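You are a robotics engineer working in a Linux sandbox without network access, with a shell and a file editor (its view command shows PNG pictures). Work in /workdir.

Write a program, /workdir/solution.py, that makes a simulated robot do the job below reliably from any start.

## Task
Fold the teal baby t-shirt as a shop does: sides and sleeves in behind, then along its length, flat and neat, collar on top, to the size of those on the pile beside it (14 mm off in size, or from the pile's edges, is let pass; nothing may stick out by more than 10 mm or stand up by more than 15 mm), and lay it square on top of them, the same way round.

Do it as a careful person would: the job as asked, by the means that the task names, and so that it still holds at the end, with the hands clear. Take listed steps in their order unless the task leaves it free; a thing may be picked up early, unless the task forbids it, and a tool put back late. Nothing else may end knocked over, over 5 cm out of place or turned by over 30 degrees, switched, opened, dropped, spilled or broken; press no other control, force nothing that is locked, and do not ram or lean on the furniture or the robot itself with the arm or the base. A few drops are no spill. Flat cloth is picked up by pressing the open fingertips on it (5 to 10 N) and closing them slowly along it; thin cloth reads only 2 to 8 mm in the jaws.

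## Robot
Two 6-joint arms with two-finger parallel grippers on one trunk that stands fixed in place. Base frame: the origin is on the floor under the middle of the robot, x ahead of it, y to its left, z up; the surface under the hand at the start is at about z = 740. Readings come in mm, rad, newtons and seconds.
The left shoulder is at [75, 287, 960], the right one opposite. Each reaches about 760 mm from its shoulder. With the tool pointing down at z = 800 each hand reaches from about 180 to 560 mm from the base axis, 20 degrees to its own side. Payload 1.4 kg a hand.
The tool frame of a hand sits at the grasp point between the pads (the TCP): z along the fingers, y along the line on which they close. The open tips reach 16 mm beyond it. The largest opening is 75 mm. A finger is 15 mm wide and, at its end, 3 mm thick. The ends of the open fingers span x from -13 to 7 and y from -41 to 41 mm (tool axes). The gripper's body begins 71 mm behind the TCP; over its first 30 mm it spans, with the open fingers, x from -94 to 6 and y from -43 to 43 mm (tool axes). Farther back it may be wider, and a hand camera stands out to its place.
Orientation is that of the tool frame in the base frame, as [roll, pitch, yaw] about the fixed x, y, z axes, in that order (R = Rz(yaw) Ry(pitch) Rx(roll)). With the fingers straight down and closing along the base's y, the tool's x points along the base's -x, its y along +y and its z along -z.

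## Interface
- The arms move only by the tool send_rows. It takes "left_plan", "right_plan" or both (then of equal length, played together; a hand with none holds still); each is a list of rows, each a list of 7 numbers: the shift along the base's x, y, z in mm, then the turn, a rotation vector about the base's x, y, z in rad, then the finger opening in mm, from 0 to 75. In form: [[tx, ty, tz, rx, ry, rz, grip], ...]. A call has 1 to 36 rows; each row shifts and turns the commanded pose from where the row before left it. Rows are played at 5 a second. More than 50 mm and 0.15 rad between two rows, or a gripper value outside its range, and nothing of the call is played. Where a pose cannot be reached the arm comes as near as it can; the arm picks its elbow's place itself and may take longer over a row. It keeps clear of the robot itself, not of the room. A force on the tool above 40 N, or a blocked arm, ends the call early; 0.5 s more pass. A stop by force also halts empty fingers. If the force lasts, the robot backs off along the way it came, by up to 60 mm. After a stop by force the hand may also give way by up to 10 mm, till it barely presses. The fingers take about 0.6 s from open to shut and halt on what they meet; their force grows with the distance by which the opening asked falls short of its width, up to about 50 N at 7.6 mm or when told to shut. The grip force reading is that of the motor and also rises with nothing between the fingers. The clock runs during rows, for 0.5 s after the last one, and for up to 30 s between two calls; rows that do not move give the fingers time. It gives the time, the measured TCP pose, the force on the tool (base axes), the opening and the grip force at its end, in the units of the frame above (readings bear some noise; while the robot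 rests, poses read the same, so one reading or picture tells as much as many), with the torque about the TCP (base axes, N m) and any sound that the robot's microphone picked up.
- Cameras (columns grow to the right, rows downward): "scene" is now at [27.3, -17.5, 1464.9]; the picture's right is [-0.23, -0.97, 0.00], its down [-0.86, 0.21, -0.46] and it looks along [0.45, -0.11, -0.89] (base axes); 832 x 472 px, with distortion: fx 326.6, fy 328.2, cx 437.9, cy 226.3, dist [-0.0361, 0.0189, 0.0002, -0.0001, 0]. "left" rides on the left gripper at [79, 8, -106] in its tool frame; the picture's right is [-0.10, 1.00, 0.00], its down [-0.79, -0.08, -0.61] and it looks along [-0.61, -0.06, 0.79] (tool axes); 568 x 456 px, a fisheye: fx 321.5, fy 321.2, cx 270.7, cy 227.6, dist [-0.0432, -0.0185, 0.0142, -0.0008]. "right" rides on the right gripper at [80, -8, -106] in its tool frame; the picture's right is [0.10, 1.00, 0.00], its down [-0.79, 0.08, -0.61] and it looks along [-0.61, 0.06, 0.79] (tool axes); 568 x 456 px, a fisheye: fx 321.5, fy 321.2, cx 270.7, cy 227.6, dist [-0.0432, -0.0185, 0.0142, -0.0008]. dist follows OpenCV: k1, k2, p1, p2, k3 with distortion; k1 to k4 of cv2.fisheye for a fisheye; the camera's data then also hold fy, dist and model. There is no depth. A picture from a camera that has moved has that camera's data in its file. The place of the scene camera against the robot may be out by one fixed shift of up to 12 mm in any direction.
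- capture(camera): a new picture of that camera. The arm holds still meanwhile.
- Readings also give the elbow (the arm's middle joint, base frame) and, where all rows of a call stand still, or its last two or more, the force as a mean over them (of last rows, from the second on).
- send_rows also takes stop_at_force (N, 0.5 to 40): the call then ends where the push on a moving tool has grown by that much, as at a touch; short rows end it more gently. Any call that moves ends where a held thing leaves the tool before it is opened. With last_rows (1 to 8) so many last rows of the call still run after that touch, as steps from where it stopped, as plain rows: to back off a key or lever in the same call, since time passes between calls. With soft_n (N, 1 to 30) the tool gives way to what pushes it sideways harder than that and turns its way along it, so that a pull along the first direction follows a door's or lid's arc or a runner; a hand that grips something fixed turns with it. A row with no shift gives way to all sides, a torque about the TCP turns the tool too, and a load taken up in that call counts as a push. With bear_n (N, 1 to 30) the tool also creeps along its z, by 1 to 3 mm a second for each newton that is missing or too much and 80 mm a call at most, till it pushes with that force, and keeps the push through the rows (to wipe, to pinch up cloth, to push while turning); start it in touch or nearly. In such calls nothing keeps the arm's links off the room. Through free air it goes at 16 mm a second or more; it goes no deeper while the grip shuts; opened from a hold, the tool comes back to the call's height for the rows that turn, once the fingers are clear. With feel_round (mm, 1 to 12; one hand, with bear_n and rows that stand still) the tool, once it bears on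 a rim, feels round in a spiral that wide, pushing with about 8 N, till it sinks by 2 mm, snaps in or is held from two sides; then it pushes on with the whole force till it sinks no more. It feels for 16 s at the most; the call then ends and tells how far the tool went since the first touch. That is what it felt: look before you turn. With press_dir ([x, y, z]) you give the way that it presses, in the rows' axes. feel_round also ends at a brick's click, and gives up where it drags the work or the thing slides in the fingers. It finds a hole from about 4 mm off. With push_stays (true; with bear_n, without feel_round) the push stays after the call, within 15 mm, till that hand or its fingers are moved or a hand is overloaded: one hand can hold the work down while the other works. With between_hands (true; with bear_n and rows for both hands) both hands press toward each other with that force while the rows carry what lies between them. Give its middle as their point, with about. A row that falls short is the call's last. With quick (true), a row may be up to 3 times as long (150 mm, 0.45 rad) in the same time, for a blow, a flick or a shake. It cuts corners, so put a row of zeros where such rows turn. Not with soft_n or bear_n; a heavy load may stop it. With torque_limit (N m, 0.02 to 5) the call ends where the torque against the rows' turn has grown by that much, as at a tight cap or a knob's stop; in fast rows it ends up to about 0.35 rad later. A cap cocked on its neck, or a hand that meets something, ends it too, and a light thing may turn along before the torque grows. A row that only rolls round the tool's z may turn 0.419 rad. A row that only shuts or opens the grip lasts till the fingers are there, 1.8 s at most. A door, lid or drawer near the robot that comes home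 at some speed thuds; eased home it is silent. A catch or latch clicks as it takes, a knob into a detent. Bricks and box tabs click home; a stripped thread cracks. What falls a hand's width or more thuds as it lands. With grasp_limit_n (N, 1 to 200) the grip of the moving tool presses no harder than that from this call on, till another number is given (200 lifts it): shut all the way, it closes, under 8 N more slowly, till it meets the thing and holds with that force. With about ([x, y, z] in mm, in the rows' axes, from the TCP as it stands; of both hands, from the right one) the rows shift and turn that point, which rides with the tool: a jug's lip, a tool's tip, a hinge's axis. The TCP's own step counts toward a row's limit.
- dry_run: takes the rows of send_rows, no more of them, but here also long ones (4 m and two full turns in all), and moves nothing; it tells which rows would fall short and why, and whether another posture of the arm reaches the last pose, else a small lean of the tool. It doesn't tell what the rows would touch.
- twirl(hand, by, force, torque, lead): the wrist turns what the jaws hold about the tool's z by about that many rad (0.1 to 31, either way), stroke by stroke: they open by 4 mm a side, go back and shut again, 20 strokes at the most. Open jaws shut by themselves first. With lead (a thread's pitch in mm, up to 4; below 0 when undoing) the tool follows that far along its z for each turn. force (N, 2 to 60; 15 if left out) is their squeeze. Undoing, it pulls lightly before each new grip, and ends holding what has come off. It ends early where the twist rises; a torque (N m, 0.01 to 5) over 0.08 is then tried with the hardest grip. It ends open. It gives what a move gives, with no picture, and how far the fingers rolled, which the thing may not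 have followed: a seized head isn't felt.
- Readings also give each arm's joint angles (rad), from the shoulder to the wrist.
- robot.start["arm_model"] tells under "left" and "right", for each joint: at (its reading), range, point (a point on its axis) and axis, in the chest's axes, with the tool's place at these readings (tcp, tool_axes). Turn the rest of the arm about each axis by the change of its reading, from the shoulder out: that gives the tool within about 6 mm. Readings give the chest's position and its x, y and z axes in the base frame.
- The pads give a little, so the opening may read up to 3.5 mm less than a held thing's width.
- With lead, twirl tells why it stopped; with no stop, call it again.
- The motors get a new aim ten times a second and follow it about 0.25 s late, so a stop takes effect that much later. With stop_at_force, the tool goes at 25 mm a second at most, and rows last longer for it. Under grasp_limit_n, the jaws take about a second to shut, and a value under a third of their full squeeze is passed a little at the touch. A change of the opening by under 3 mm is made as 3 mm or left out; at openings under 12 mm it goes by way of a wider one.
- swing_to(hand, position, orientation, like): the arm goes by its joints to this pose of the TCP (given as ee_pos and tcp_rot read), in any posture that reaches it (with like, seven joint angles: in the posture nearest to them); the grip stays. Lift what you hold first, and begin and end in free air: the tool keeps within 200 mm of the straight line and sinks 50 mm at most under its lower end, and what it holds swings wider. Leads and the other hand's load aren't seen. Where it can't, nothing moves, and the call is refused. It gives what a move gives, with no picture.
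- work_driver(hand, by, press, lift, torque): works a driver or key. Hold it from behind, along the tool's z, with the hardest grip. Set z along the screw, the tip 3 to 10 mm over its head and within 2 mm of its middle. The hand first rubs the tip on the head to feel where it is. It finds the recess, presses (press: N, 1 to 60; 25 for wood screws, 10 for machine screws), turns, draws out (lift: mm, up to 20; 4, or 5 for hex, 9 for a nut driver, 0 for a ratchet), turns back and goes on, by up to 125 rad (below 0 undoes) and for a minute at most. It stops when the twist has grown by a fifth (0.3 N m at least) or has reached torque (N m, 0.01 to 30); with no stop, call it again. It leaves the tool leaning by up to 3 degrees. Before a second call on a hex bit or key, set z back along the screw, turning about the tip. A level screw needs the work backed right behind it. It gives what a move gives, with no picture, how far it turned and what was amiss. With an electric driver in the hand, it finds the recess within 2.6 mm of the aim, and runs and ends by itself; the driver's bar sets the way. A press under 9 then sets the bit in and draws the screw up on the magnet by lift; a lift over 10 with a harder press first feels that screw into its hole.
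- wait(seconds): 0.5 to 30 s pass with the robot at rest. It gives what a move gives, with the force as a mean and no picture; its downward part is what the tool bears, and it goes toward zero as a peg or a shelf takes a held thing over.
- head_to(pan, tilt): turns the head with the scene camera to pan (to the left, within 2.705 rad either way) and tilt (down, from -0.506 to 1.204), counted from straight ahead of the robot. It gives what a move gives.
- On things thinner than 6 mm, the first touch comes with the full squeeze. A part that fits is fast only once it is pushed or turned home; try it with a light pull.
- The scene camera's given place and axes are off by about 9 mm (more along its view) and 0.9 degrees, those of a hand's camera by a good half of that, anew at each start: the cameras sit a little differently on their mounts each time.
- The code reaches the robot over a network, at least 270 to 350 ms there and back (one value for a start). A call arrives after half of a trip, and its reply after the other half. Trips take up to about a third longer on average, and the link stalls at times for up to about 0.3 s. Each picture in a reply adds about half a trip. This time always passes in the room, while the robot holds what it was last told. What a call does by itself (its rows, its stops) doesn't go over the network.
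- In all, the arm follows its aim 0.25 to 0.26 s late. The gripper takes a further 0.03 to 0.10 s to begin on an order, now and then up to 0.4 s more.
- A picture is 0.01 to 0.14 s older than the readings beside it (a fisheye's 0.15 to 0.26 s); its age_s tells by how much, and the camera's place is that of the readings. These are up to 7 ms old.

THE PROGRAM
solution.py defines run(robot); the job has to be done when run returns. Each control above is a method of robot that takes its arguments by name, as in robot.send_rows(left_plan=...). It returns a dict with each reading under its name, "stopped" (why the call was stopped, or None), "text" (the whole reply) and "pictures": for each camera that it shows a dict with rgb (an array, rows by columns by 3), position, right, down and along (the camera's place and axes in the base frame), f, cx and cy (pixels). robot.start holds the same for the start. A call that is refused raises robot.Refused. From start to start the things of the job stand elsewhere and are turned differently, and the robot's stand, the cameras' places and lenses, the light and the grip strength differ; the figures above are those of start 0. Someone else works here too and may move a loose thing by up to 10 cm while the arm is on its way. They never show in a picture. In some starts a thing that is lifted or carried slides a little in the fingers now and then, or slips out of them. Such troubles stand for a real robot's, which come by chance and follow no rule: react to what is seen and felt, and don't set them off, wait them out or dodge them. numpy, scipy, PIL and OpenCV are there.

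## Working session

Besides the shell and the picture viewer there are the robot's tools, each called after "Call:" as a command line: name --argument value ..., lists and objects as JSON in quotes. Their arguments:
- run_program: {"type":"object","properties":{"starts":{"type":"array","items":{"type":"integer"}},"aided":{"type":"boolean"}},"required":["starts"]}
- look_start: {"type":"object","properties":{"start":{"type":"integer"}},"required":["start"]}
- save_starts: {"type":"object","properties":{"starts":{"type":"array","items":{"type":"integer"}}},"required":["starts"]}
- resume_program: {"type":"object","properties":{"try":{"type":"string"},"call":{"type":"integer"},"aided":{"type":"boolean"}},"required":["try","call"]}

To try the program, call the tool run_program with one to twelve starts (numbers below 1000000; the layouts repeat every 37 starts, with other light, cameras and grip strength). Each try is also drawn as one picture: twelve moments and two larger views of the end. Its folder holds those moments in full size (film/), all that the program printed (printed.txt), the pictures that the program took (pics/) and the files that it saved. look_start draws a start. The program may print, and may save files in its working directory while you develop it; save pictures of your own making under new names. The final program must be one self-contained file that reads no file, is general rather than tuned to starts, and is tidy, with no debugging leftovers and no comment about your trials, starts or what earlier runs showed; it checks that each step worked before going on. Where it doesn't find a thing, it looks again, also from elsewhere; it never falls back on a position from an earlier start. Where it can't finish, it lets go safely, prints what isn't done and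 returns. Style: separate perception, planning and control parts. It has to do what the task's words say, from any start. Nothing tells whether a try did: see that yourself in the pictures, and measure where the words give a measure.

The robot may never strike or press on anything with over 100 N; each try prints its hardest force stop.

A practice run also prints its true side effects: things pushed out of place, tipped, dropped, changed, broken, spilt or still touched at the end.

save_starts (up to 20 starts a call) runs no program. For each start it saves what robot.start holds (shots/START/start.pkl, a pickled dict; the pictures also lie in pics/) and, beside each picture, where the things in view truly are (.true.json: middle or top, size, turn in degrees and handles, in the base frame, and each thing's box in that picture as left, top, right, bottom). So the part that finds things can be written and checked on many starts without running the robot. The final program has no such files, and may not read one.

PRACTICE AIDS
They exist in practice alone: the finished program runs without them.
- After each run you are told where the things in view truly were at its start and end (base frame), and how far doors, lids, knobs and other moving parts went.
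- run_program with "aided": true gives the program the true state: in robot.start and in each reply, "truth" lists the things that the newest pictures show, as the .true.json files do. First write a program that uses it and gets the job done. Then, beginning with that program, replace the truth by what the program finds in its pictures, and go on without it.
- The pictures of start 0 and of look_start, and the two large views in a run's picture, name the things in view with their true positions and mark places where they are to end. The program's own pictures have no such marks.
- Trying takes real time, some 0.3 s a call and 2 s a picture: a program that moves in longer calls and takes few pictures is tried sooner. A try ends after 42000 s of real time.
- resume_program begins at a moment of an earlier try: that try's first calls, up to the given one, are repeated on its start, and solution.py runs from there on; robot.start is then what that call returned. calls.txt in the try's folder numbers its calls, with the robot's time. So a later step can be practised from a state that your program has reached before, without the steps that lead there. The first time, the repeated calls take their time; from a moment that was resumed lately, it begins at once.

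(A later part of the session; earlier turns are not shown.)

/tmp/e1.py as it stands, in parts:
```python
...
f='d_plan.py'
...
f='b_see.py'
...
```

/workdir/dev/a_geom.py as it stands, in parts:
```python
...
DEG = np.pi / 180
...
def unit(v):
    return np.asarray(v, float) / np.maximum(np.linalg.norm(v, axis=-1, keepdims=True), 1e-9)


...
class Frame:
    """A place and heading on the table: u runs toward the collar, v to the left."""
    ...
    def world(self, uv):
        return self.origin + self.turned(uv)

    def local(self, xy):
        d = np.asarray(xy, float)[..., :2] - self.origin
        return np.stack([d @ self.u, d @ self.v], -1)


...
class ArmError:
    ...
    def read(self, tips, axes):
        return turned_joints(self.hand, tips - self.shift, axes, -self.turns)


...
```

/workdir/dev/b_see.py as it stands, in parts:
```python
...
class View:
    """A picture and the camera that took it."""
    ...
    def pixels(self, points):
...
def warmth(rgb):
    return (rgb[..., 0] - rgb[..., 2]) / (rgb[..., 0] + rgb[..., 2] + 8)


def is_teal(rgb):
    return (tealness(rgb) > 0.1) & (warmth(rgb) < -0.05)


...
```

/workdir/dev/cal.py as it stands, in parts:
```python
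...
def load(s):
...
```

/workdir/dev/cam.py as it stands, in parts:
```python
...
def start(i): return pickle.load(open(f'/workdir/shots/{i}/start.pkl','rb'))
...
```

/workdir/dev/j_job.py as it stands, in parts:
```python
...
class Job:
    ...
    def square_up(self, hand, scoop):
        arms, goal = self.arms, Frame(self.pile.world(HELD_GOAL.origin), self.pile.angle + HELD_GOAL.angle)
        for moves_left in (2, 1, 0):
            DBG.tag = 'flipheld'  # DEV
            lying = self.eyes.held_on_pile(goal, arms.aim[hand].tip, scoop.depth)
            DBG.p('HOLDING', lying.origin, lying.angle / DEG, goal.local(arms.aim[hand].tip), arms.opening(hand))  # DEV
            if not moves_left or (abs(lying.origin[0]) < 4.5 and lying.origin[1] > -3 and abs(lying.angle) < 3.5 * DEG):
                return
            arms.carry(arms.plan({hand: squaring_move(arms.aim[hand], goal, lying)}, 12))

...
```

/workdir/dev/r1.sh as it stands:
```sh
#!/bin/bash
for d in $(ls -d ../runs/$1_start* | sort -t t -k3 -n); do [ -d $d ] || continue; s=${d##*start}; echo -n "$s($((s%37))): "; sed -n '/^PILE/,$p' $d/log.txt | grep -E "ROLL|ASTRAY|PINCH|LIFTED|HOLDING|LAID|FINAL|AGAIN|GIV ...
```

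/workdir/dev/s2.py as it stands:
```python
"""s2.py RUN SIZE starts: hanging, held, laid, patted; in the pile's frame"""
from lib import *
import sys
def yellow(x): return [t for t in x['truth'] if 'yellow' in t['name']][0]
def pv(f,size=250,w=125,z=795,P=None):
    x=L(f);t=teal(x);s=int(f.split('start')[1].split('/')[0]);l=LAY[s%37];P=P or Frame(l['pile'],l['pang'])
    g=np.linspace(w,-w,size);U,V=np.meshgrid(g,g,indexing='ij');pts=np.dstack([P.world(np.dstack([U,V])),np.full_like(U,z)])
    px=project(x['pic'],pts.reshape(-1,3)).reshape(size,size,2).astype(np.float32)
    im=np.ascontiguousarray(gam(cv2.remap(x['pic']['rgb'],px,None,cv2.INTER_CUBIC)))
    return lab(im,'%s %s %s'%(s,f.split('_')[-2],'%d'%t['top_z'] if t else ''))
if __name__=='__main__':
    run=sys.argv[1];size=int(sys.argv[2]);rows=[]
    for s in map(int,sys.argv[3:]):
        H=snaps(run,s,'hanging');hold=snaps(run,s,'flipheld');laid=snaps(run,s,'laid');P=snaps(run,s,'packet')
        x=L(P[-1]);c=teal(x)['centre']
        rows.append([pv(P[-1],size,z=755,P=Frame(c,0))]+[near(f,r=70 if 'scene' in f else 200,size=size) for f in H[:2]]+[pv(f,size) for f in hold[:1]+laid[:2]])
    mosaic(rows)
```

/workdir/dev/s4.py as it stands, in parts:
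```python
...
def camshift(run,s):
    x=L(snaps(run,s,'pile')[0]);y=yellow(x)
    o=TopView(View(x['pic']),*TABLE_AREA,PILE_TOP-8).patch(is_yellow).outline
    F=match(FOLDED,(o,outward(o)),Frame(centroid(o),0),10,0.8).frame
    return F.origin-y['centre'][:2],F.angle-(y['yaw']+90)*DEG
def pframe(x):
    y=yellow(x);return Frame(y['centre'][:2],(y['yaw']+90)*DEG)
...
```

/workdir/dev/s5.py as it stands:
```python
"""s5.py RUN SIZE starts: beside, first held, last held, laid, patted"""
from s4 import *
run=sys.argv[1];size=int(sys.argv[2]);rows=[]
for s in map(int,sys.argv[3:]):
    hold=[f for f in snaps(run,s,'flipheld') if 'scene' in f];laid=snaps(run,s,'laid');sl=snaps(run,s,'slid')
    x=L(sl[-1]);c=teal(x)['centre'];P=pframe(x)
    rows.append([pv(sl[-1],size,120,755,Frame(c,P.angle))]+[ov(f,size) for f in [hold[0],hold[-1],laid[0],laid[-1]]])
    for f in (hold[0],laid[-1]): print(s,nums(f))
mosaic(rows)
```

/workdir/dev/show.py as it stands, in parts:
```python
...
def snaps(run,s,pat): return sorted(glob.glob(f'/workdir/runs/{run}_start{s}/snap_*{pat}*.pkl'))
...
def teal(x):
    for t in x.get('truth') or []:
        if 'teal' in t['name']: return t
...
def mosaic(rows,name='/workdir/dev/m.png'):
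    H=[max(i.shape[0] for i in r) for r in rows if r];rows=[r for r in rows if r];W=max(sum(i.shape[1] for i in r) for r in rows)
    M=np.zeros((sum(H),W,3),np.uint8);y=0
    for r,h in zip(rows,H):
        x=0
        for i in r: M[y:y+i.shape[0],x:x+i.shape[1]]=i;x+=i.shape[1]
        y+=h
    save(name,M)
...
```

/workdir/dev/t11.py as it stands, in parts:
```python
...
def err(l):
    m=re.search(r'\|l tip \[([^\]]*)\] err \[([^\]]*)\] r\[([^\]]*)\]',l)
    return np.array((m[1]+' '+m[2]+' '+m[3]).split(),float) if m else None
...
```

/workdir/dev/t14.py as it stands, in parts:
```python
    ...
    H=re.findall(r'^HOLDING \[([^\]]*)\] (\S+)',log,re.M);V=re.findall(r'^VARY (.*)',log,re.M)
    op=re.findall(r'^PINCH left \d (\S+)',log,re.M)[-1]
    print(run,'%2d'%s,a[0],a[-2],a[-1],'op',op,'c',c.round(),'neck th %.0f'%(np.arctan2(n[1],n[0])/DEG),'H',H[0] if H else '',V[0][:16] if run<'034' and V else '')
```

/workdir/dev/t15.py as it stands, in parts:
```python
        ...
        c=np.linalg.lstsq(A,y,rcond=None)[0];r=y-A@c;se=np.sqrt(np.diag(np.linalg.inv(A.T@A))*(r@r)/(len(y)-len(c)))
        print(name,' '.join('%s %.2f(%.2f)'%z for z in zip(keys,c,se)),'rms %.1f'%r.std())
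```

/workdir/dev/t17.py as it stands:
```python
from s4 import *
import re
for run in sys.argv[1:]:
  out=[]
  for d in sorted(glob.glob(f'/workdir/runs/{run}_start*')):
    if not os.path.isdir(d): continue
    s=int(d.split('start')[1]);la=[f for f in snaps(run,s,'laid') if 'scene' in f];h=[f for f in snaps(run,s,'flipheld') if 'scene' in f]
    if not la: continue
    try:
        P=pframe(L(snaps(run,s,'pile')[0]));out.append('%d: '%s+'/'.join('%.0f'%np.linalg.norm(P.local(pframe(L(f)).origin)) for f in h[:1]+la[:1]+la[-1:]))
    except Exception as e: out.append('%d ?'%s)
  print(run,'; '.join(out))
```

```bash
cd /workdir/dev; export OMP_NUM_THREADS=1; ./r1.sh 035 | sed -E 's/LIFTED[^;]*;//; s/GIVE UP.*//; s/ \[-?[0-9.]+ [0-9.]+\] [0-9.]+;/;/g' | cut -c1-300; grep -h TOPS ../runs/035_start*/log.txt; python3 t17.py 035; python3 s5.py 035 200 75 85 109 59 55 90
```

```text
43(6): A [-0 -1.8] -0.5;ROLL 20 [-3 33 25] [0 45 -31] [0 45 -46] [0 45 -58] 160.5;P 0 6.5;H [-8.6 -6] -3.8;H [-7.4 -1.6] -3.8;H [-5.2 0.7] -4.9;LAID [1.2 10.8] -7.2 [176.2 195.5];LAID [-0.6 8.2] -6.0 [179.2 192.5];FINAL [-97.2 -94.3] [90 100.5] off 29.5;

49(12): A [-3.4 -3.1] 1.2;ROLL 20 [1 9 25] [0 14 -32] [-0 15 -46] [-1 15 -59] 157.5;P 0 7.1;H [1.4 -1.1] -6.7;H [-0.8 -0.2] -5.0;H [-2.7 1.6] -3.1;LAID [1.5 7.7] -2.5 [173.1 174.2];LAID [-2.2 7] -1.0 [174.1 175.1];FINAL [-90.2 -81.7] [84 93.6] off 12.1;

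52(15): A [0.8 -5.3] 0.1;ROLL 20 [-2 34 25] [0 45 -32] [0 45 -46] [0 45 -58] 156.2;P 0 5.9;H [-2.3 -6.8] -5.5;H [-3.2 -1] -3.4;LAID [0.3 -2] -3.5 [170.6 171.9];LAID [-2 -3] -1.4 [174.2 173.5];FINAL [-90.4 -91.3] [84.1 82.5] off 10.5;

54(17): A [-0.6 -2.4] 1.8;ROLL 20 [0 15 24] [0 23 -24] [1 23 -34] [5 19 -42] 160.6;P 0 7.2;H [7.1 6.1] -2.0;H [4.2 7.8] 0.4;LAID [8.7 14.6] -0.5 [180.7 159.7];LAID [3.6 13.1] 1.9 [175.4 159.4];FINAL [-84.7 -65.5] [92.9 94.6] off 16.0;

55(18): A [1.6 -5.7] 0.8;ROLL 20 [2 6 25] [0 12 -23] [0 12 -33] [1 12 -40] 156.4;P 0 7.0;H [-1.3 -6.6] -1.6;H [-1.3 -1.4] -1.7;LAID [3.4 -1.2] -2.1 [174.1 181.2];LAID [-1.6 -6.3] 2.9 [176.6 181.3];FINAL [-87.2 -94.4] [89.4 87.5] off 18.3;

59(22): A [-0.7 -4.1] 0.1;ROLL 20 [9 2 25] [0 5 -23] [0 5 -33] [0 5 -41] 162.8;P 0 6.4;H [8.1 -7.7] -1.4;H [3.5 2] 2.1;LAID [8.4 3.1] 0.2 [177.6 178.5];LAID [3.7 0.9] 2.0 [174.6 180];FINAL [-84.5 -88] [92.9 91.2] off 17.0;

60(23): A [-0.2 -5] 0.7;ROLL 20 [1 15 25] [-1 22 -25] [-0 22 -36] [4 20 -43] 158.8;P 0 6.8;H [-2.8 -13.5] -8.8;H [-5.4 1.8] -3.1;H [-5.3 3.7] -2.9;LAID [-6.2 1.8] 2.1 [172.4 185.8];LAID [-8.2 1.7] 2.1 [176 187.1];FINAL [-94.4 -90.4] [82 97.8] off 24.1;

75(1): A [-2.1 1.2] -0.1;ROLL 20 [0 -11 24] [0 -9 -13] [-1 -8 -17] [-5 -5 -19] 150.5;P 0 6.3;H [1.1 -2.5] -5.5;H [-0.8 -0.8] -2.9;LAID [4.7 2.7] -2.9 [177 173.3];LAID [1.2 1.5] -1.3 [178.5 172.4];FINAL [-89.4 -86.1] [89.3 86.8] off 9.4;

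83(9): A [5.9 -6.6] 1.7;ROLL 20 [-5 35 24] [0 48 -32] [0 48 -46] [0 48 -58] 154.8;P 0 7.0;H [-0.7 -7.2] -7.3;H [-1.7 -1] -4.4;H [-1.8 1] -3.9;LAID [-1.4 -2.7] -0.8 [176.6 164.3];LAID [-5.2 -1.8] -2.0 [176.6 165];FINAL [-95.5 -86.2] [81.3 80.2] off 7.7;

85(11): A [3.5 -9.9] 1.1;ROLL 20 [0 -14 24] [0 -11 -19] [-0 -11 -26] [-3 -9 -32] 151.6;P 0 7.2;H [7.2 -3.8] -4.7;H [2.1 1.3] -0.1;LAID [6.1 6.3] 1.1 [176.7 175.9];LAID [1.1 0.7] 5.5 [176.7 170.5];FINAL [-91.1 -79.6] [94.3 90.5] off 9.0;

90(16): A [-2.2 -2.8] -0.8;ROLL 20 [-1 26 25] [-0 36 -16] [-0 36 -23] [-2 38 -27] 171.1;P 0 7.3;H [-2.1 -12.7] -8.0;H [-4.3 0] -3.6;H [-3.6 2.1] -4.2;LAID [-5.7 1] 2.4 [170.3 188.1];LAID [-9.1 -0.6] 2.8 [176.2 187.5];FINAL [-94.8 -92.1] [81.9 96.4] off 24.5;

109(35): A [1.9 -9.9] 0.7;ROLL 20 [-1 -15 24] [0 -13 -21] [-0 -12 -29] [-2 -11 -35] 155.3;P 0 7.1;H [8.4 -2.8] 2.0;H [7 0.8] 3.5;H [5 2.7] 5.3;LAID [6.3 2] 8.2 [175.6 177.3];LAID [5.2 0.2] 7.8 [175.4 171];FINAL [-88.2 -81.9] [99.1 92.4] off 10.9;

TOPS [821.0, 809.0, 809.0, 809.0, 809.0, 809.0, 809.0]
TOPS [811.0, 808.0, 807.0, 807.0, 807.0, 807.0, 806.0]
TOPS [819.0, 813.0, 813.0, 814.0, 811.0, 811.0, 811.0]
TOPS [807.0, 807.0, 807.0, 807.0, 807.0, 806.0, 806.0]
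TOPS [816.0, 807.0, 807.0, 807.0, 807.0, 806.0, 805.0]
TOPS [817.0, 810.0, 810.0, 810.0, 810.0, 810.0, 810.0]
TOPS [820.0, 816.0, 816.0, 814.0, 812.0, 812.0, 812.0]
TOPS [810.0, 808.0, 808.0, 808.0, 809.0, 809.0, 811.0]
TOPS [816.0, 814.0, 814.0, 814.0, 813.0, 813.0, 812.0]
TOPS [808.0, 807.0, 807.0, 807.0, 806.0, 807.0, 807.0]
TOPS [821.0, 815.0, 815.0, 815.0, 815.0, 815.0, 814.0]
TOPS [810.0, 810.0, 810.0, 809.0, 809.0, 809.0, 809.0]
035 109: 0/0/0; 43: 0/1/0; 49: 0/0/0; 52: 0/0/0; 54: 0/0/0; 55: 1/1/1; 59: 7/7/7; 60: 11/19/19; 75: 0/0/0; 83: 1/2/2; 85: 0/0/0; 90: 11/11/11
75 c [-4.  0.] neck [88. -8.] corners [[78, -87], [68, 62], [-65, 64], [-84, -56]] top 839
75 c [-7.  5.] neck [86. -3.] corners [[76, -81], [60, 97], [-74, 84], [-86, -55]] top 816
85 c [-1. -0.] neck [ 89. -15.] corners [[80, -89], [100, 27], [-58, 71], [-76, -63]] top 836
85 c [-7.  7.] neck [84.  0.] corners [[82, -76], [48, 101], [-78, 75], [-75, -65]] top 821
109 c [ 1. -5.] neck [89. -8.] corners [[86, -86], [77, 60], [-55, 63], [-71, -71]] top 837
109 c [-4.  1.] neck [86.  3.] corners [[87, -76], [61, 101], [-80, 69], [-71, -73]] top 821
59 c [ -1. -18.] neck [ 88. -32.] corners [[82, -100], [67, 77], [-68, 60], [-78, -88]] top 831
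59 c [-6. -8.] neck [ 85. -18.] corners [[75, -95], [58, 90], [-71, 70], [-77, -83]] top 820
55 c [-6. -5.] neck [ 80. -12.] corners [[76, -89], [66, 72], [-64, 66], [-81, -75]] top 834
55 c [-5.  1.] neck [83. -9.] corners [[74, -87], [73, 76], [-74, 76], [-83, -71]] top 817
90 c [ -5. -25.] neck [ 81. -33.] corners [[74, -111], [63, 56], [-59, 48], [-85, -82]] top 831
90 c [-9. -9.] neck [ 81. -13.] corners [[77, -91], [60, 79], [-83, 66], [-87, -72]] top 810
```

View /workdir/dev/m.png

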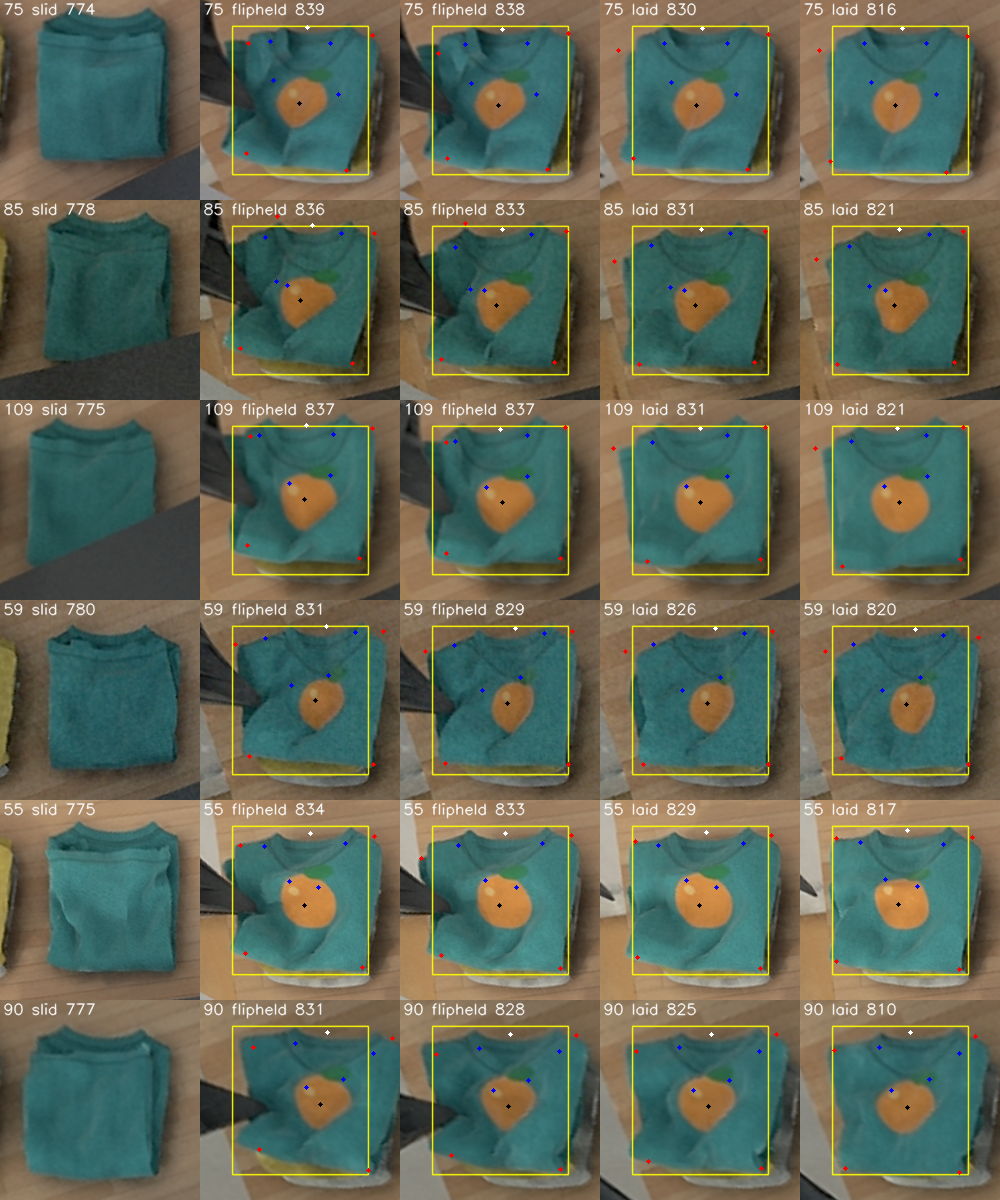

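```bash
cd /workdir/dev; export OMP_NUM_THREADS=1; python3 s5.py 035 200 83 43 52 54 60 49 | cut -c1-110; cp m.png m2.png; cat > s12.py <<'E'
"""top views by the left hand's camera, in the true pile frame"""
from s4 import *
run=sys.argv[1];size=int(sys.argv[2]);ims=[];w=115
for d in sorted(glob.glob(f'/workdir/runs/{run}_start*/topview.pkl')):
    s=int(d.split('start')[1].split('/')[0]);place,axes,o,a=pickle.load(open(d,'rb'));x=L(snaps(run,s,'top')[-1]);v=View(x['pic']);v.place,v.axes=place,axes
    P=Frame(o,a);g=np.linspace(w,-w,size);U,V=np.meshgrid(g,g,indexing='ij');xy=P.world(np.dstack([U,V]))
    px=v.pixels(np.dstack([xy,np.full_like(U,797)])).astype(np.float32);rgb=cv2.remap(x['pic']['rgb'],px,None,cv2.INTER_LINEAR)
    m=cv2.morphologyEx(is_teal(cv2.GaussianBlur(rgb.astype(np.float32),(0,0),1)).astype(np.uint8),cv2.MORPH_OPEN,np.ones((5,5),np.uint8))>0
    im=np.ascontiguousarray(gam(rgb));q=(w-np.array([(81.5,89),(-81.5,89),(-81.5,-89),(81.5,-89)]))*size/(2*w)
    cv2.polylines(im,[np.round(q*16).astype(np.int32)],True,(255,255,0),1,cv2.LINE_AA,4)
    if m.any(): print(s,'u %.0f %.0f v %.0f %.0f  W %.0f'%(U[m].min(),U[m].max(),V[m].min(),V[m].max(),np.ptp(V[m])))
    ims.append(lab(im,str(s)))
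n=1400//size
mosaic([ims[k:k+n] for k in range(0,len(ims),n)])
E
python3 s12.py 035 280
```

```text
83 c [ -3. -11.] neck [ 82. -24.] corners [[-92, -64], [69, -102], [81, 58], [-52, 67]] top 820
83 c [-8. -2.] neck [ 80. -10.] corners [[-93, -65], [71, -85], [74, 75], [-72, 76]] top 808
43 c [-11.  -7.] neck [ 82. -16.] corners [[-98, -71], [75, -94], [58, 85], [-76, 71]] top 827
43 c [-8.  2.] neck [ 89. -13.] corners [[-98, -60], [75, -92], [67, 102], [-72, 90]] top 811
52 c [-4. -9.] neck [ 81. -11.] corners [[-86, -68], [78, -91], [75, 67], [-66, 64]] top 825
52 c [-6. -2.] neck [83. -1.] corners [[-87, -68], [75, -88], [72, 76], [-78, 75]] top 807
54 c [-1. 11.] neck [89.  8.] corners [[-79, -59], [82, -69], [81, 80], [-53, 76]] top 834
54 c [-4. 14.] neck [86. 12.] corners [[-80, -60], [82, -66], [77, 90], [-78, 87]] top 816
60 c [ -7. -23.] neck [ 80. -34.] corners [[70, -112], [69, 56], [-59, 54], [-89, -81]] top 835
60 c [ -9. -15.] neck [ 79. -24.] corners [[71, -102], [66, 69], [-82, 63], [-88, -78]] top 810
49 c [-4.  4.] neck [83. -5.] corners [[-87, -52], [68, -90], [67, 75], [-61, 78]] top 829
49 c [-9.  8.] neck [80.  2.] corners [[-83, -61], [69, -83], [61, 87], [-80, 82]] top 819
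109 u -84 101 v -79 97  W 176
43 u -114 75 v -89 97  W 185
49 u -90 84 v -80 91  W 171
52 u -96 84 v -90 79  W 169
54 u -103 75 v -50 95  W 145
55 u -84 89 v -84 89  W 174
59 u -88 86 v -82 99  W 181
60 u -107 58 v -91 84  W 176
75 u -86 84 v -70 98  W 167
83 u -104 75 v -86 80  W 166
85 u -89 90 v -65 99  W 163
90 u -94 67 v -89 84  W 173
```

View /workdir/dev/m2.png

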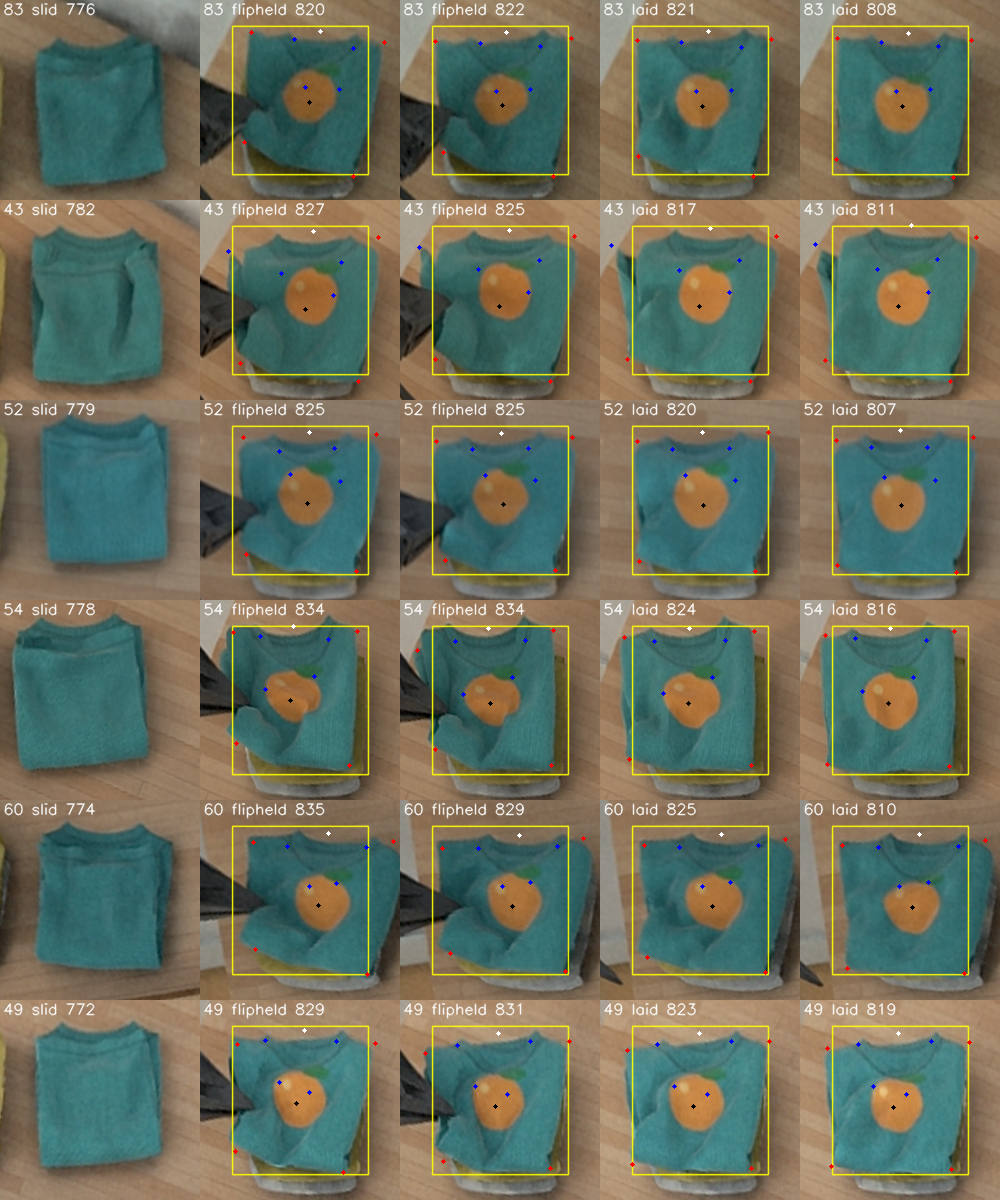

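View /workdir/dev/m.png

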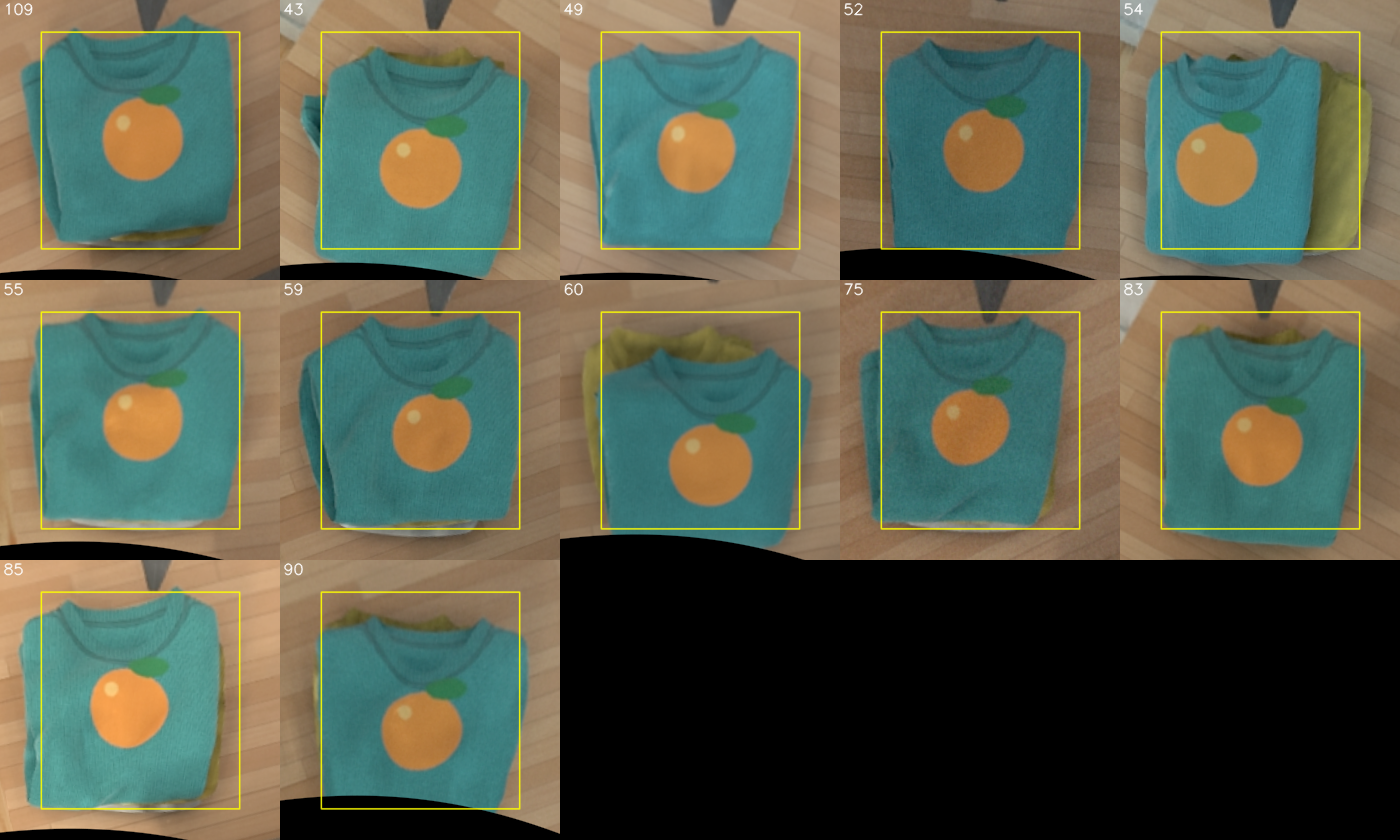

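```bash
cd /workdir/dev; export OMP_NUM_THREADS=1; cat > t19.py <<'E'
from s4 import *
import re
def tipat(log,key):
    i=log.rindex(key) if key!='HOLDING' else log.index(key)
    return np.array(re.findall(r'\|l tip \[([^\]]*)\]',log[:i])[-1].split(),float)
for run in sys.argv[1:]:
  for d in sorted(glob.glob(f'/workdir/runs/{run}_start*')):
    if not os.path.isdir(d): continue
    s=int(d.split('start')[1]);log=open(d+'/log.txt').read()
    P=pframe(L(snaps(run,s,'pile')[0]));t0=teal(L(snaps(run,s,'hover')[-1]));t1=teal(L(snaps(run,s,'shut')[-1]));t2=teal(L(snaps(run,s,'flipheld')[0]))
    v=lambda p:P.local(np.array(p)[...,:2])[...,1]
    a=v(tipat(log,'PINCH left'));b=v(tipat(log,'HOLDING'))
    le=lambda t:np.sort(v(t['corners']))[2:].mean()
    print(run,'%3d'%s,'c0-tip %3.0f  push c %3.0f left edge %3.0f neck %3.0f | c1-tip %3.0f edge-tip %3.0f neck-tip %3.0f| end tip-c %3.0f tip-edge %3.0f'%(v(t0['centre'])-a,v(t1['centre'])-v(t0['centre']),le(t1)-le(t0),v(t1['neck'])-v(t0['neck']),v(t1['centre'])-a,le(t1)-a,v(t1['neck'])-a,b-v(t2['centre']),b-np.sort(v(t2['corners']))[:2].mean()),re.findall(r'^ROLL.*\[(.*)\]',log,re.M)[-1],re.findall(r'^PINCH left \d (\S+)',log,re.M)[-1])
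E
python3 t19.py 034 035
```

```text
034   2 c0-tip  39  push c   7 left edge   5 neck  15 | c1-tip  46 edge-tip 116 neck-tip  53| end tip-c  55 tip-edge 127   0.  40. -58. 7.2
034  27 c0-tip  33  push c  13 left edge  12 neck  12 | c1-tip  47 edge-tip 119 neck-tip  44| end tip-c  50 tip-edge 122   2.  -0. -58. 7.0
034  30 c0-tip  43  push c   3 left edge   1 neck   7 | c1-tip  46 edge-tip 113 neck-tip  44| end tip-c  63 tip-edge 132  -1.  42. -57. 7.0
034  38 c0-tip  32  push c   9 left edge   6 neck   2 | c1-tip  41 edge-tip 107 neck-tip  30| end tip-c  44 tip-edge 114   1.  21. -40. 6.6
034  41 c0-tip  39  push c  12 left edge  10 neck  18 | c1-tip  51 edge-tip 120 neck-tip  55| end tip-c  60 tip-edge 131   9.  10. -56. 6.7
034  42 c0-tip  37  push c   9 left edge   8 neck  14 | c1-tip  47 edge-tip 115 neck-tip  51| end tip-c  53 tip-edge 123   4.  23. -59. 7.2
034  46 c0-tip  42  push c   7 left edge   5 neck  10 | c1-tip  49 edge-tip 119 neck-tip  56| end tip-c  60 tip-edge 131   1.  49. -57. 6.9
034  47 c0-tip  32  push c  11 left edge   9 neck  15 | c1-tip  43 edge-tip 108 neck-tip  46| end tip-c  47 tip-edge 116   0.  22. -58. 8.2
034  48 c0-tip  38  push c  10 left edge   9 neck   5 | c1-tip  49 edge-tip 117 neck-tip  40| end tip-c  52 tip-edge 125  -3.   8. -45. 6.8
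034  53 c0-tip  37  push c   8 left edge   5 neck  14 | c1-tip  45 edge-tip 112 neck-tip  47| end tip-c  56 tip-edge 128   3.  48. -49. 6.9
034  63 c0-tip  40  push c   6 left edge   3 neck   3 | c1-tip  46 edge-tip 119 neck-tip  49| end tip-c  47 tip-edge 118   0.  22. -58. 7.4
034  72 c0-tip  36  push c  10 left edge   8 neck   5 | c1-tip  46 edge-tip 114 neck-tip  40| end tip-c  51 tip-edge 117  -4.   8. -52. 6.7
035 109 c0-tip  41  push c  10 left edge   8 neck   8 | c1-tip  50 edge-tip 120 neck-tip  47| end tip-c  57 tip-edge 131  -2. -11. -35. 7.1
035  43 c0-tip  48  push c   4 left edge   2 neck   9 | c1-tip  52 edge-tip 126 neck-tip  55| end tip-c  63 tip-edge 139   0.  45. -58. 6.5
035  49 c0-tip  39  push c  10 left edge   7 neck   8 | c1-tip  49 edge-tip 119 neck-tip  47| end tip-c  49 tip-edge 124  -1.  15. -59. 7.1
035  52 c0-tip  45  push c   6 left edge   4 neck  12 | c1-tip  51 edge-tip 122 neck-tip  55| end tip-c  60 tip-edge 131   0.  45. -58. 5.9
035  54 c0-tip  36  push c  11 left edge   9 neck  13 | c1-tip  47 edge-tip 118 neck-tip  51| end tip-c  46 tip-edge 122   5.  19. -42. 7.2
035  55 c0-tip  39  push c   9 left edge   7 neck   7 | c1-tip  47 edge-tip 124 neck-tip  45| end tip-c  56 tip-edge 134   1.  12. -40. 7.0
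035  59 c0-tip  46  push c  12 left edge  11 neck  12 | c1-tip  58 edge-tip 133 neck-tip  65| end tip-c  61 tip-edge 137   0.   5. -41. 6.4
035  60 c0-tip  41  push c   6 left edge   4 neck   9 | c1-tip  47 edge-tip 118 neck-tip  54| end tip-c  64 tip-edge 138   4.  20. -43. 6.8
035  75 c0-tip  38  push c  10 left edge   8 neck  13 | c1-tip  48 edge-tip 119 neck-tip  46| end tip-c  52 tip-edge 123  -5.  -5. -19. 6.3
035  83 c0-tip  43  push c   2 left edge  -1 neck   5 | c1-tip  44 edge-tip 113 neck-tip  52| end tip-c  61 tip-edge 133   0.  48. -58. 7.0
035  85 c0-tip  35  push c  10 left edge   7 neck   3 | c1-tip  45 edge-tip 116 neck-tip  42| end tip-c  53 tip-edge 129  -3.  -9. -32. 7.2
035  90 c0-tip  44  push c   6 left edge   5 neck  13 | c1-tip  50 edge-tip 120 neck-tip  55| end tip-c  65 tip-edge 137  -2.  38. -27. 7.3
```

```bash
cd /workdir/dev; export OMP_NUM_THREADS=1; cat > t20.py <<'E'
from s4 import *
import re
def tipat(log,i): return np.array(re.findall(r'\|l tip \[([^\]]*)\]',log[:i])[-1].split(),float)
R=[]
for run in ('033','034','035'):
  for d in sorted(glob.glob(f'/workdir/runs/{run}_start*')):
    if not os.path.isdir(d): continue
    s=int(d.split('start')[1]);log=open(d+'/log.txt').read()
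    if 'HOLDING' not in log or (run=='033' and s in (2,30,5,8,9)): continue
    P=pframe(L(snaps(run,s,'pile')[0]));t0=teal(L(snaps(run,s,'hover')[-1]));t2=teal(L([f for f in snaps(run,s,'flipheld') if 'scene' in f][0]))
    g=re.findall(r'^PILE \[([^\]]*)\] (\S+)',log,re.M)[-1];Q=Frame(np.array(g[0].split(),float),float(g[1])*DEG)
    A=np.array(re.findall(r'^ASTRAY \[([^\]]*)\]',log,re.M)[-1].split(),float);mid=A[1]-163-(27 if run=='035' else 25)
    a=Q.local(tipat(log,log.rindex('PINCH left')))[1];b=Q.local(tipat(log,log.index('HOLDING')))[1]
    need=b-P.local(t2['centre'][:2])[1]
    ang=[np.array(x.split(),float) for x in re.findall(r'\[([^\]]*)\]',re.findall(r'^ROLL.*',log,re.M)[-1])]
    size=np.array(re.findall(r'^PACKET \[[^\]]*\] \S+ \[([^\]]*)\]',log,re.M)[0].split(),float)
    c0=P.local(t0['centre'][:2])[1]
    R.append((int(run),s,need,mid-a,mid-c0,ang[0][1],ang[0][2],ang[-1][2],size[1],P.local(Q.origin)[1],float(re.findall(r'^PINCH left \d (\S+)',log,re.M)[-1])))
R=np.array(R);print(R.round().astype(int)[:,:10].tolist())
y=R[:,2];F={'1':1+0*y,'mid-tip':R[:,3],'miderr':R[:,4],'lean':R[:,5],'tilt0':R[:,6],'tilt1':R[:,7],'W':R[:,8],'op':R[:,10]}
for keys in (['1'],['1','mid-tip'],['1','mid-tip','lean'],['1','mid-tip','lean','tilt1'],['1','mid-tip','lean','miderr'],list(F)):
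    A=np.stack([F[k] for k in keys],1);c=np.linalg.lstsq(A,y,rcond=None)[0];r=y-A@c;se=np.sqrt(np.diag(np.linalg.inv(A.T@A))*(r@r)/(len(y)-len(c)))
    print(' '.join('%s %.2f(%.2f)'%z for z in zip(keys,c,se)),'rms %.1f'%r.std())
E
python3 t20.py
```

```text
[[33, 0, 57, 43, -1, 21, 33, -58, 150, 2], [33, 1, 51, 40, 1, -10, 31, -29, 152, -1], [33, 11, 65, 44, 0, -15, 30, -39, 159, -2], [33, 14, 59, 48, 0, 35, 33, -58, 155, 1], [33, 16, 64, 50, 4, 37, 32, -46, 161, 1], [33, 24, 57, 44, -2, 29, 33, -57, 156, 2], [34, 2, 57, 39, 1, 33, 22, -58, 149, -2], [34, 27, 51, 33, 1, -3, 23, -58, 153, -2], [34, 30, 61, 44, -1, 28, 23, -57, 161, 2], [34, 38, 46, 33, 2, -8, 22, -40, 156, -1], [34, 41, 62, 41, 3, 20, 29, -56, 158, -1], [34, 42, 51, 40, 0, 22, 30, -59, 148, 2], [34, 46, 59, 45, 1, 40, 29, -57, 153, 1], [34, 47, 45, 37, 4, 14, 30, -58, 155, 1], [34, 48, 53, 38, 1, -16, 28, -45, 152, 0], [34, 53, 57, 40, 3, 34, 30, -49, 152, 0], [34, 63, 44, 41, -3, 14, 23, -58, 163, 3], [34, 72, 53, 34, 0, -15, 22, -52, 152, -2], [35, 109, 57, 37, -3, -15, 24, -35, 156, 0], [35, 43, 60, 49, -2, 33, 25, -58, 159, 4], [35, 49, 49, 38, 0, 9, 25, -59, 156, 0], [35, 52, 61, 44, 1, 34, 25, -58, 156, -2], [35, 54, 42, 41, 2, 15, 24, -42, 162, 4], [35, 55, 56, 37, -2, 6, 25, -40, 157, 0], [35, 59, 65, 41, -1, 2, 25, -41, 163, -4], [35, 60, 64, 39, -3, 15, 25, -43, 162, 1], [35, 75, 54, 38, 1, -11, 24, -19, 152, -2], [35, 83, 62, 42, 1, 35, 24, -58, 155, -1], [35, 85, 52, 33, -2, -14, 24, -32, 155, 1], [35, 90, 64, 46, 1, 26, 25, -27, 161, 2]]
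1 55.88(1.19) rms 6.4
1 24.02(9.12) mid-tip 0.78(0.22) rms 5.3
1 20.98(12.15) mid-tip 0.87(0.31) lean -0.03(0.07) rms 5.3
1 29.72(15.31) mid-tip 0.77(0.33) lean 0.03(0.10) tilt1 0.11(0.12) rms 5.2
1 22.52(12.41) mid-tip 0.83(0.32) lean -0.01(0.08) miderr -0.42(0.56) rms 5.2
1 49.59(49.73) mid-tip 0.46(0.50) miderr -0.32(0.61) lean 0.08(0.11) tilt0 0.09(0.42) tilt1 0.11(0.12) W 0.14(0.34) op -4.65(2.75) rms 4.8
```

```bash
cd /workdir/dev; export OMP_NUM_THREADS=1; cat > t21.py <<'E'
from s4 import *
import re
def tipat(log,i): return np.array(re.findall(r'\|l tip \[([^\]]*)\]',log[:i])[-1].split(),float)
def is_orange(rgb): return (rgb[...,0]>1.35*rgb[...,1])&(warmth(rgb)>0.42)
run='034';R=[];ims=[]
for d in sorted(glob.glob(f'/workdir/runs/{run}_start*')):
    if not os.path.isdir(d): continue
    s=int(d.split('start')[1]);log=open(d+'/log.txt').read()
    P=pframe(L(snaps(run,s,'pile')[0]));t2=teal(L(snaps(run,s,'flipheld')[0]));sh,_=camshift(run,s);Q=Frame(P.origin+sh,P.angle)
    g=re.findall(r'^PILE \[([^\]]*)\] (\S+)',log,re.M)[-1];E=Frame(np.array(g[0].split(),float),float(g[1])*DEG)
    b=E.local(tipat(log,log.index('HOLDING')))[1];need=b-P.local(t2['centre'][:2])[1];row=[s,need]
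    idx=[m.start() for m in re.finditer('TRUE roll',log)]
    for k in (1,2):
        tip=tipat(log,idx[k]);tip=np.append(E.local(tip),tip[2]-780);x=L(snaps(run,s,'roll')[k]);v=View(x['pic']);t=teal(x)
        c=np.append(P.local(t['centre'][:2]),t['centre'][2]-780)
        # plane from the tip to the pile's edge
        dirn=unit(np.array([0,-81.5 if k==2 else -100,0 if k==2 else -20])-tip*[0,1,1]);n=np.array([0,dirn[2],-dirn[1]]);n*=np.sign(-n[1])
        U,S=np.meshgrid(np.arange(110,-110,-1.),np.arange(-30,190,1.),indexing='ij')
        pts=tip*[0,1,1]+U[...,None]*[1,0,0]+S[...,None]*dirn+6*n
        rgb=cv2.remap(v.rgb,v.pixels(np.dstack([Q.world(pts[...,:2]),pts[...,2]+780])).astype(np.float32),None,cv2.INTER_LINEAR)
        m=is_teal(rgb);hull=np.zeros(m.shape,np.uint8);cs=cv2.findContours(m.astype(np.uint8),cv2.RETR_EXTERNAL,cv2.CHAIN_APPROX_NONE)[0];cv2.drawContours(hull,[max(cs,key=cv2.contourArea)],-1,1,-1)
        o=(hull>0)&(warmth(rgb)>0.15)
        edge=np.median([S[0][np.nonzero(r)[0][-1]] for r in hull[60:150] if r.any()])
        row+=[np.linalg.norm((c-tip)[1:]),S[o].mean() if o.any() else np.nan,edge,o.sum()]
        if k==2: ims.append(lab(gam(rgb.clip(0,255)),str(s)))
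    R.append(row)
R=np.array(R);print(R.round().astype(int))
for j,n in ((2,'true2'),(3,'print2'),(4,'edge2'),(6,'true3'),(7,'print3'),(8,'edge3')):
    ok=~np.isnan(R[:,j]);c=np.polyfit(R[ok,j],R[ok,1],1);print(n,c.round(2),'rms %.1f'%(R[ok,1]-np.polyval(c,R[ok,j])).std())
mosaic([ims[:6],ims[6:]])
E
python3 t21.py
```

```text
[[                   2                   57                   47 -9223372036854775808                  189                    0                   58                   73                  133
                  3869]
 [                  27                   51                   45 -9223372036854775808                   56                    0                   55                   64                  133
                  3280]
 [                  30                   61                   57                   79                  129                 3072                   62                   66                  141
                  2804]
 [                  38                   46                   47                   64                  115                 3643                   52                   58                  127
                  3161]
 [                  41                   62                   52 -9223372036854775808                  188                    0                   62                   68                  146
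                  3288]
 [                  42                   51                   49 -9223372036854775808                  104                    0                   55                   59                  130
                  2280]
 [                  46                   59                   52 -9223372036854775808                  188                    0                   63                   74                  136
                  3509]
 [                  47                   45                   48 -9223372036854775808                  151                    0                   52                   59                  124
                  3389]
 [                  48                   53                   49 -9223372036854775808                  110                    0                   57                   64                  136
                  3083]
 [                  53                   57                   50                   69                  120                 3934                   58                   59                  132
                  3194]
 [                  63                   44                   50 -9223372036854775808                   57                    0                   53                   65                  140
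                  2694]
 [                  72                   53                   46 -9223372036854775808                   72                    0                   55                   65                  132
                  3266]]
true2 [1.  2.4] rms 4.8
print2 [  0.9 -10. ] rms 2.7
edge2 [ 0.1 44.2] rms 4.8
true3 [  1.5 -32.8] rms 2.1
print3 [0.7 7.2] rms 4.6
edge3 [  0.6 -25. ] rms 4.7/workdir/dev/t21.py:27: RuntimeWarning: invalid value encountered in cast
  R=np.array(R);print(R.round().astype(int))
```

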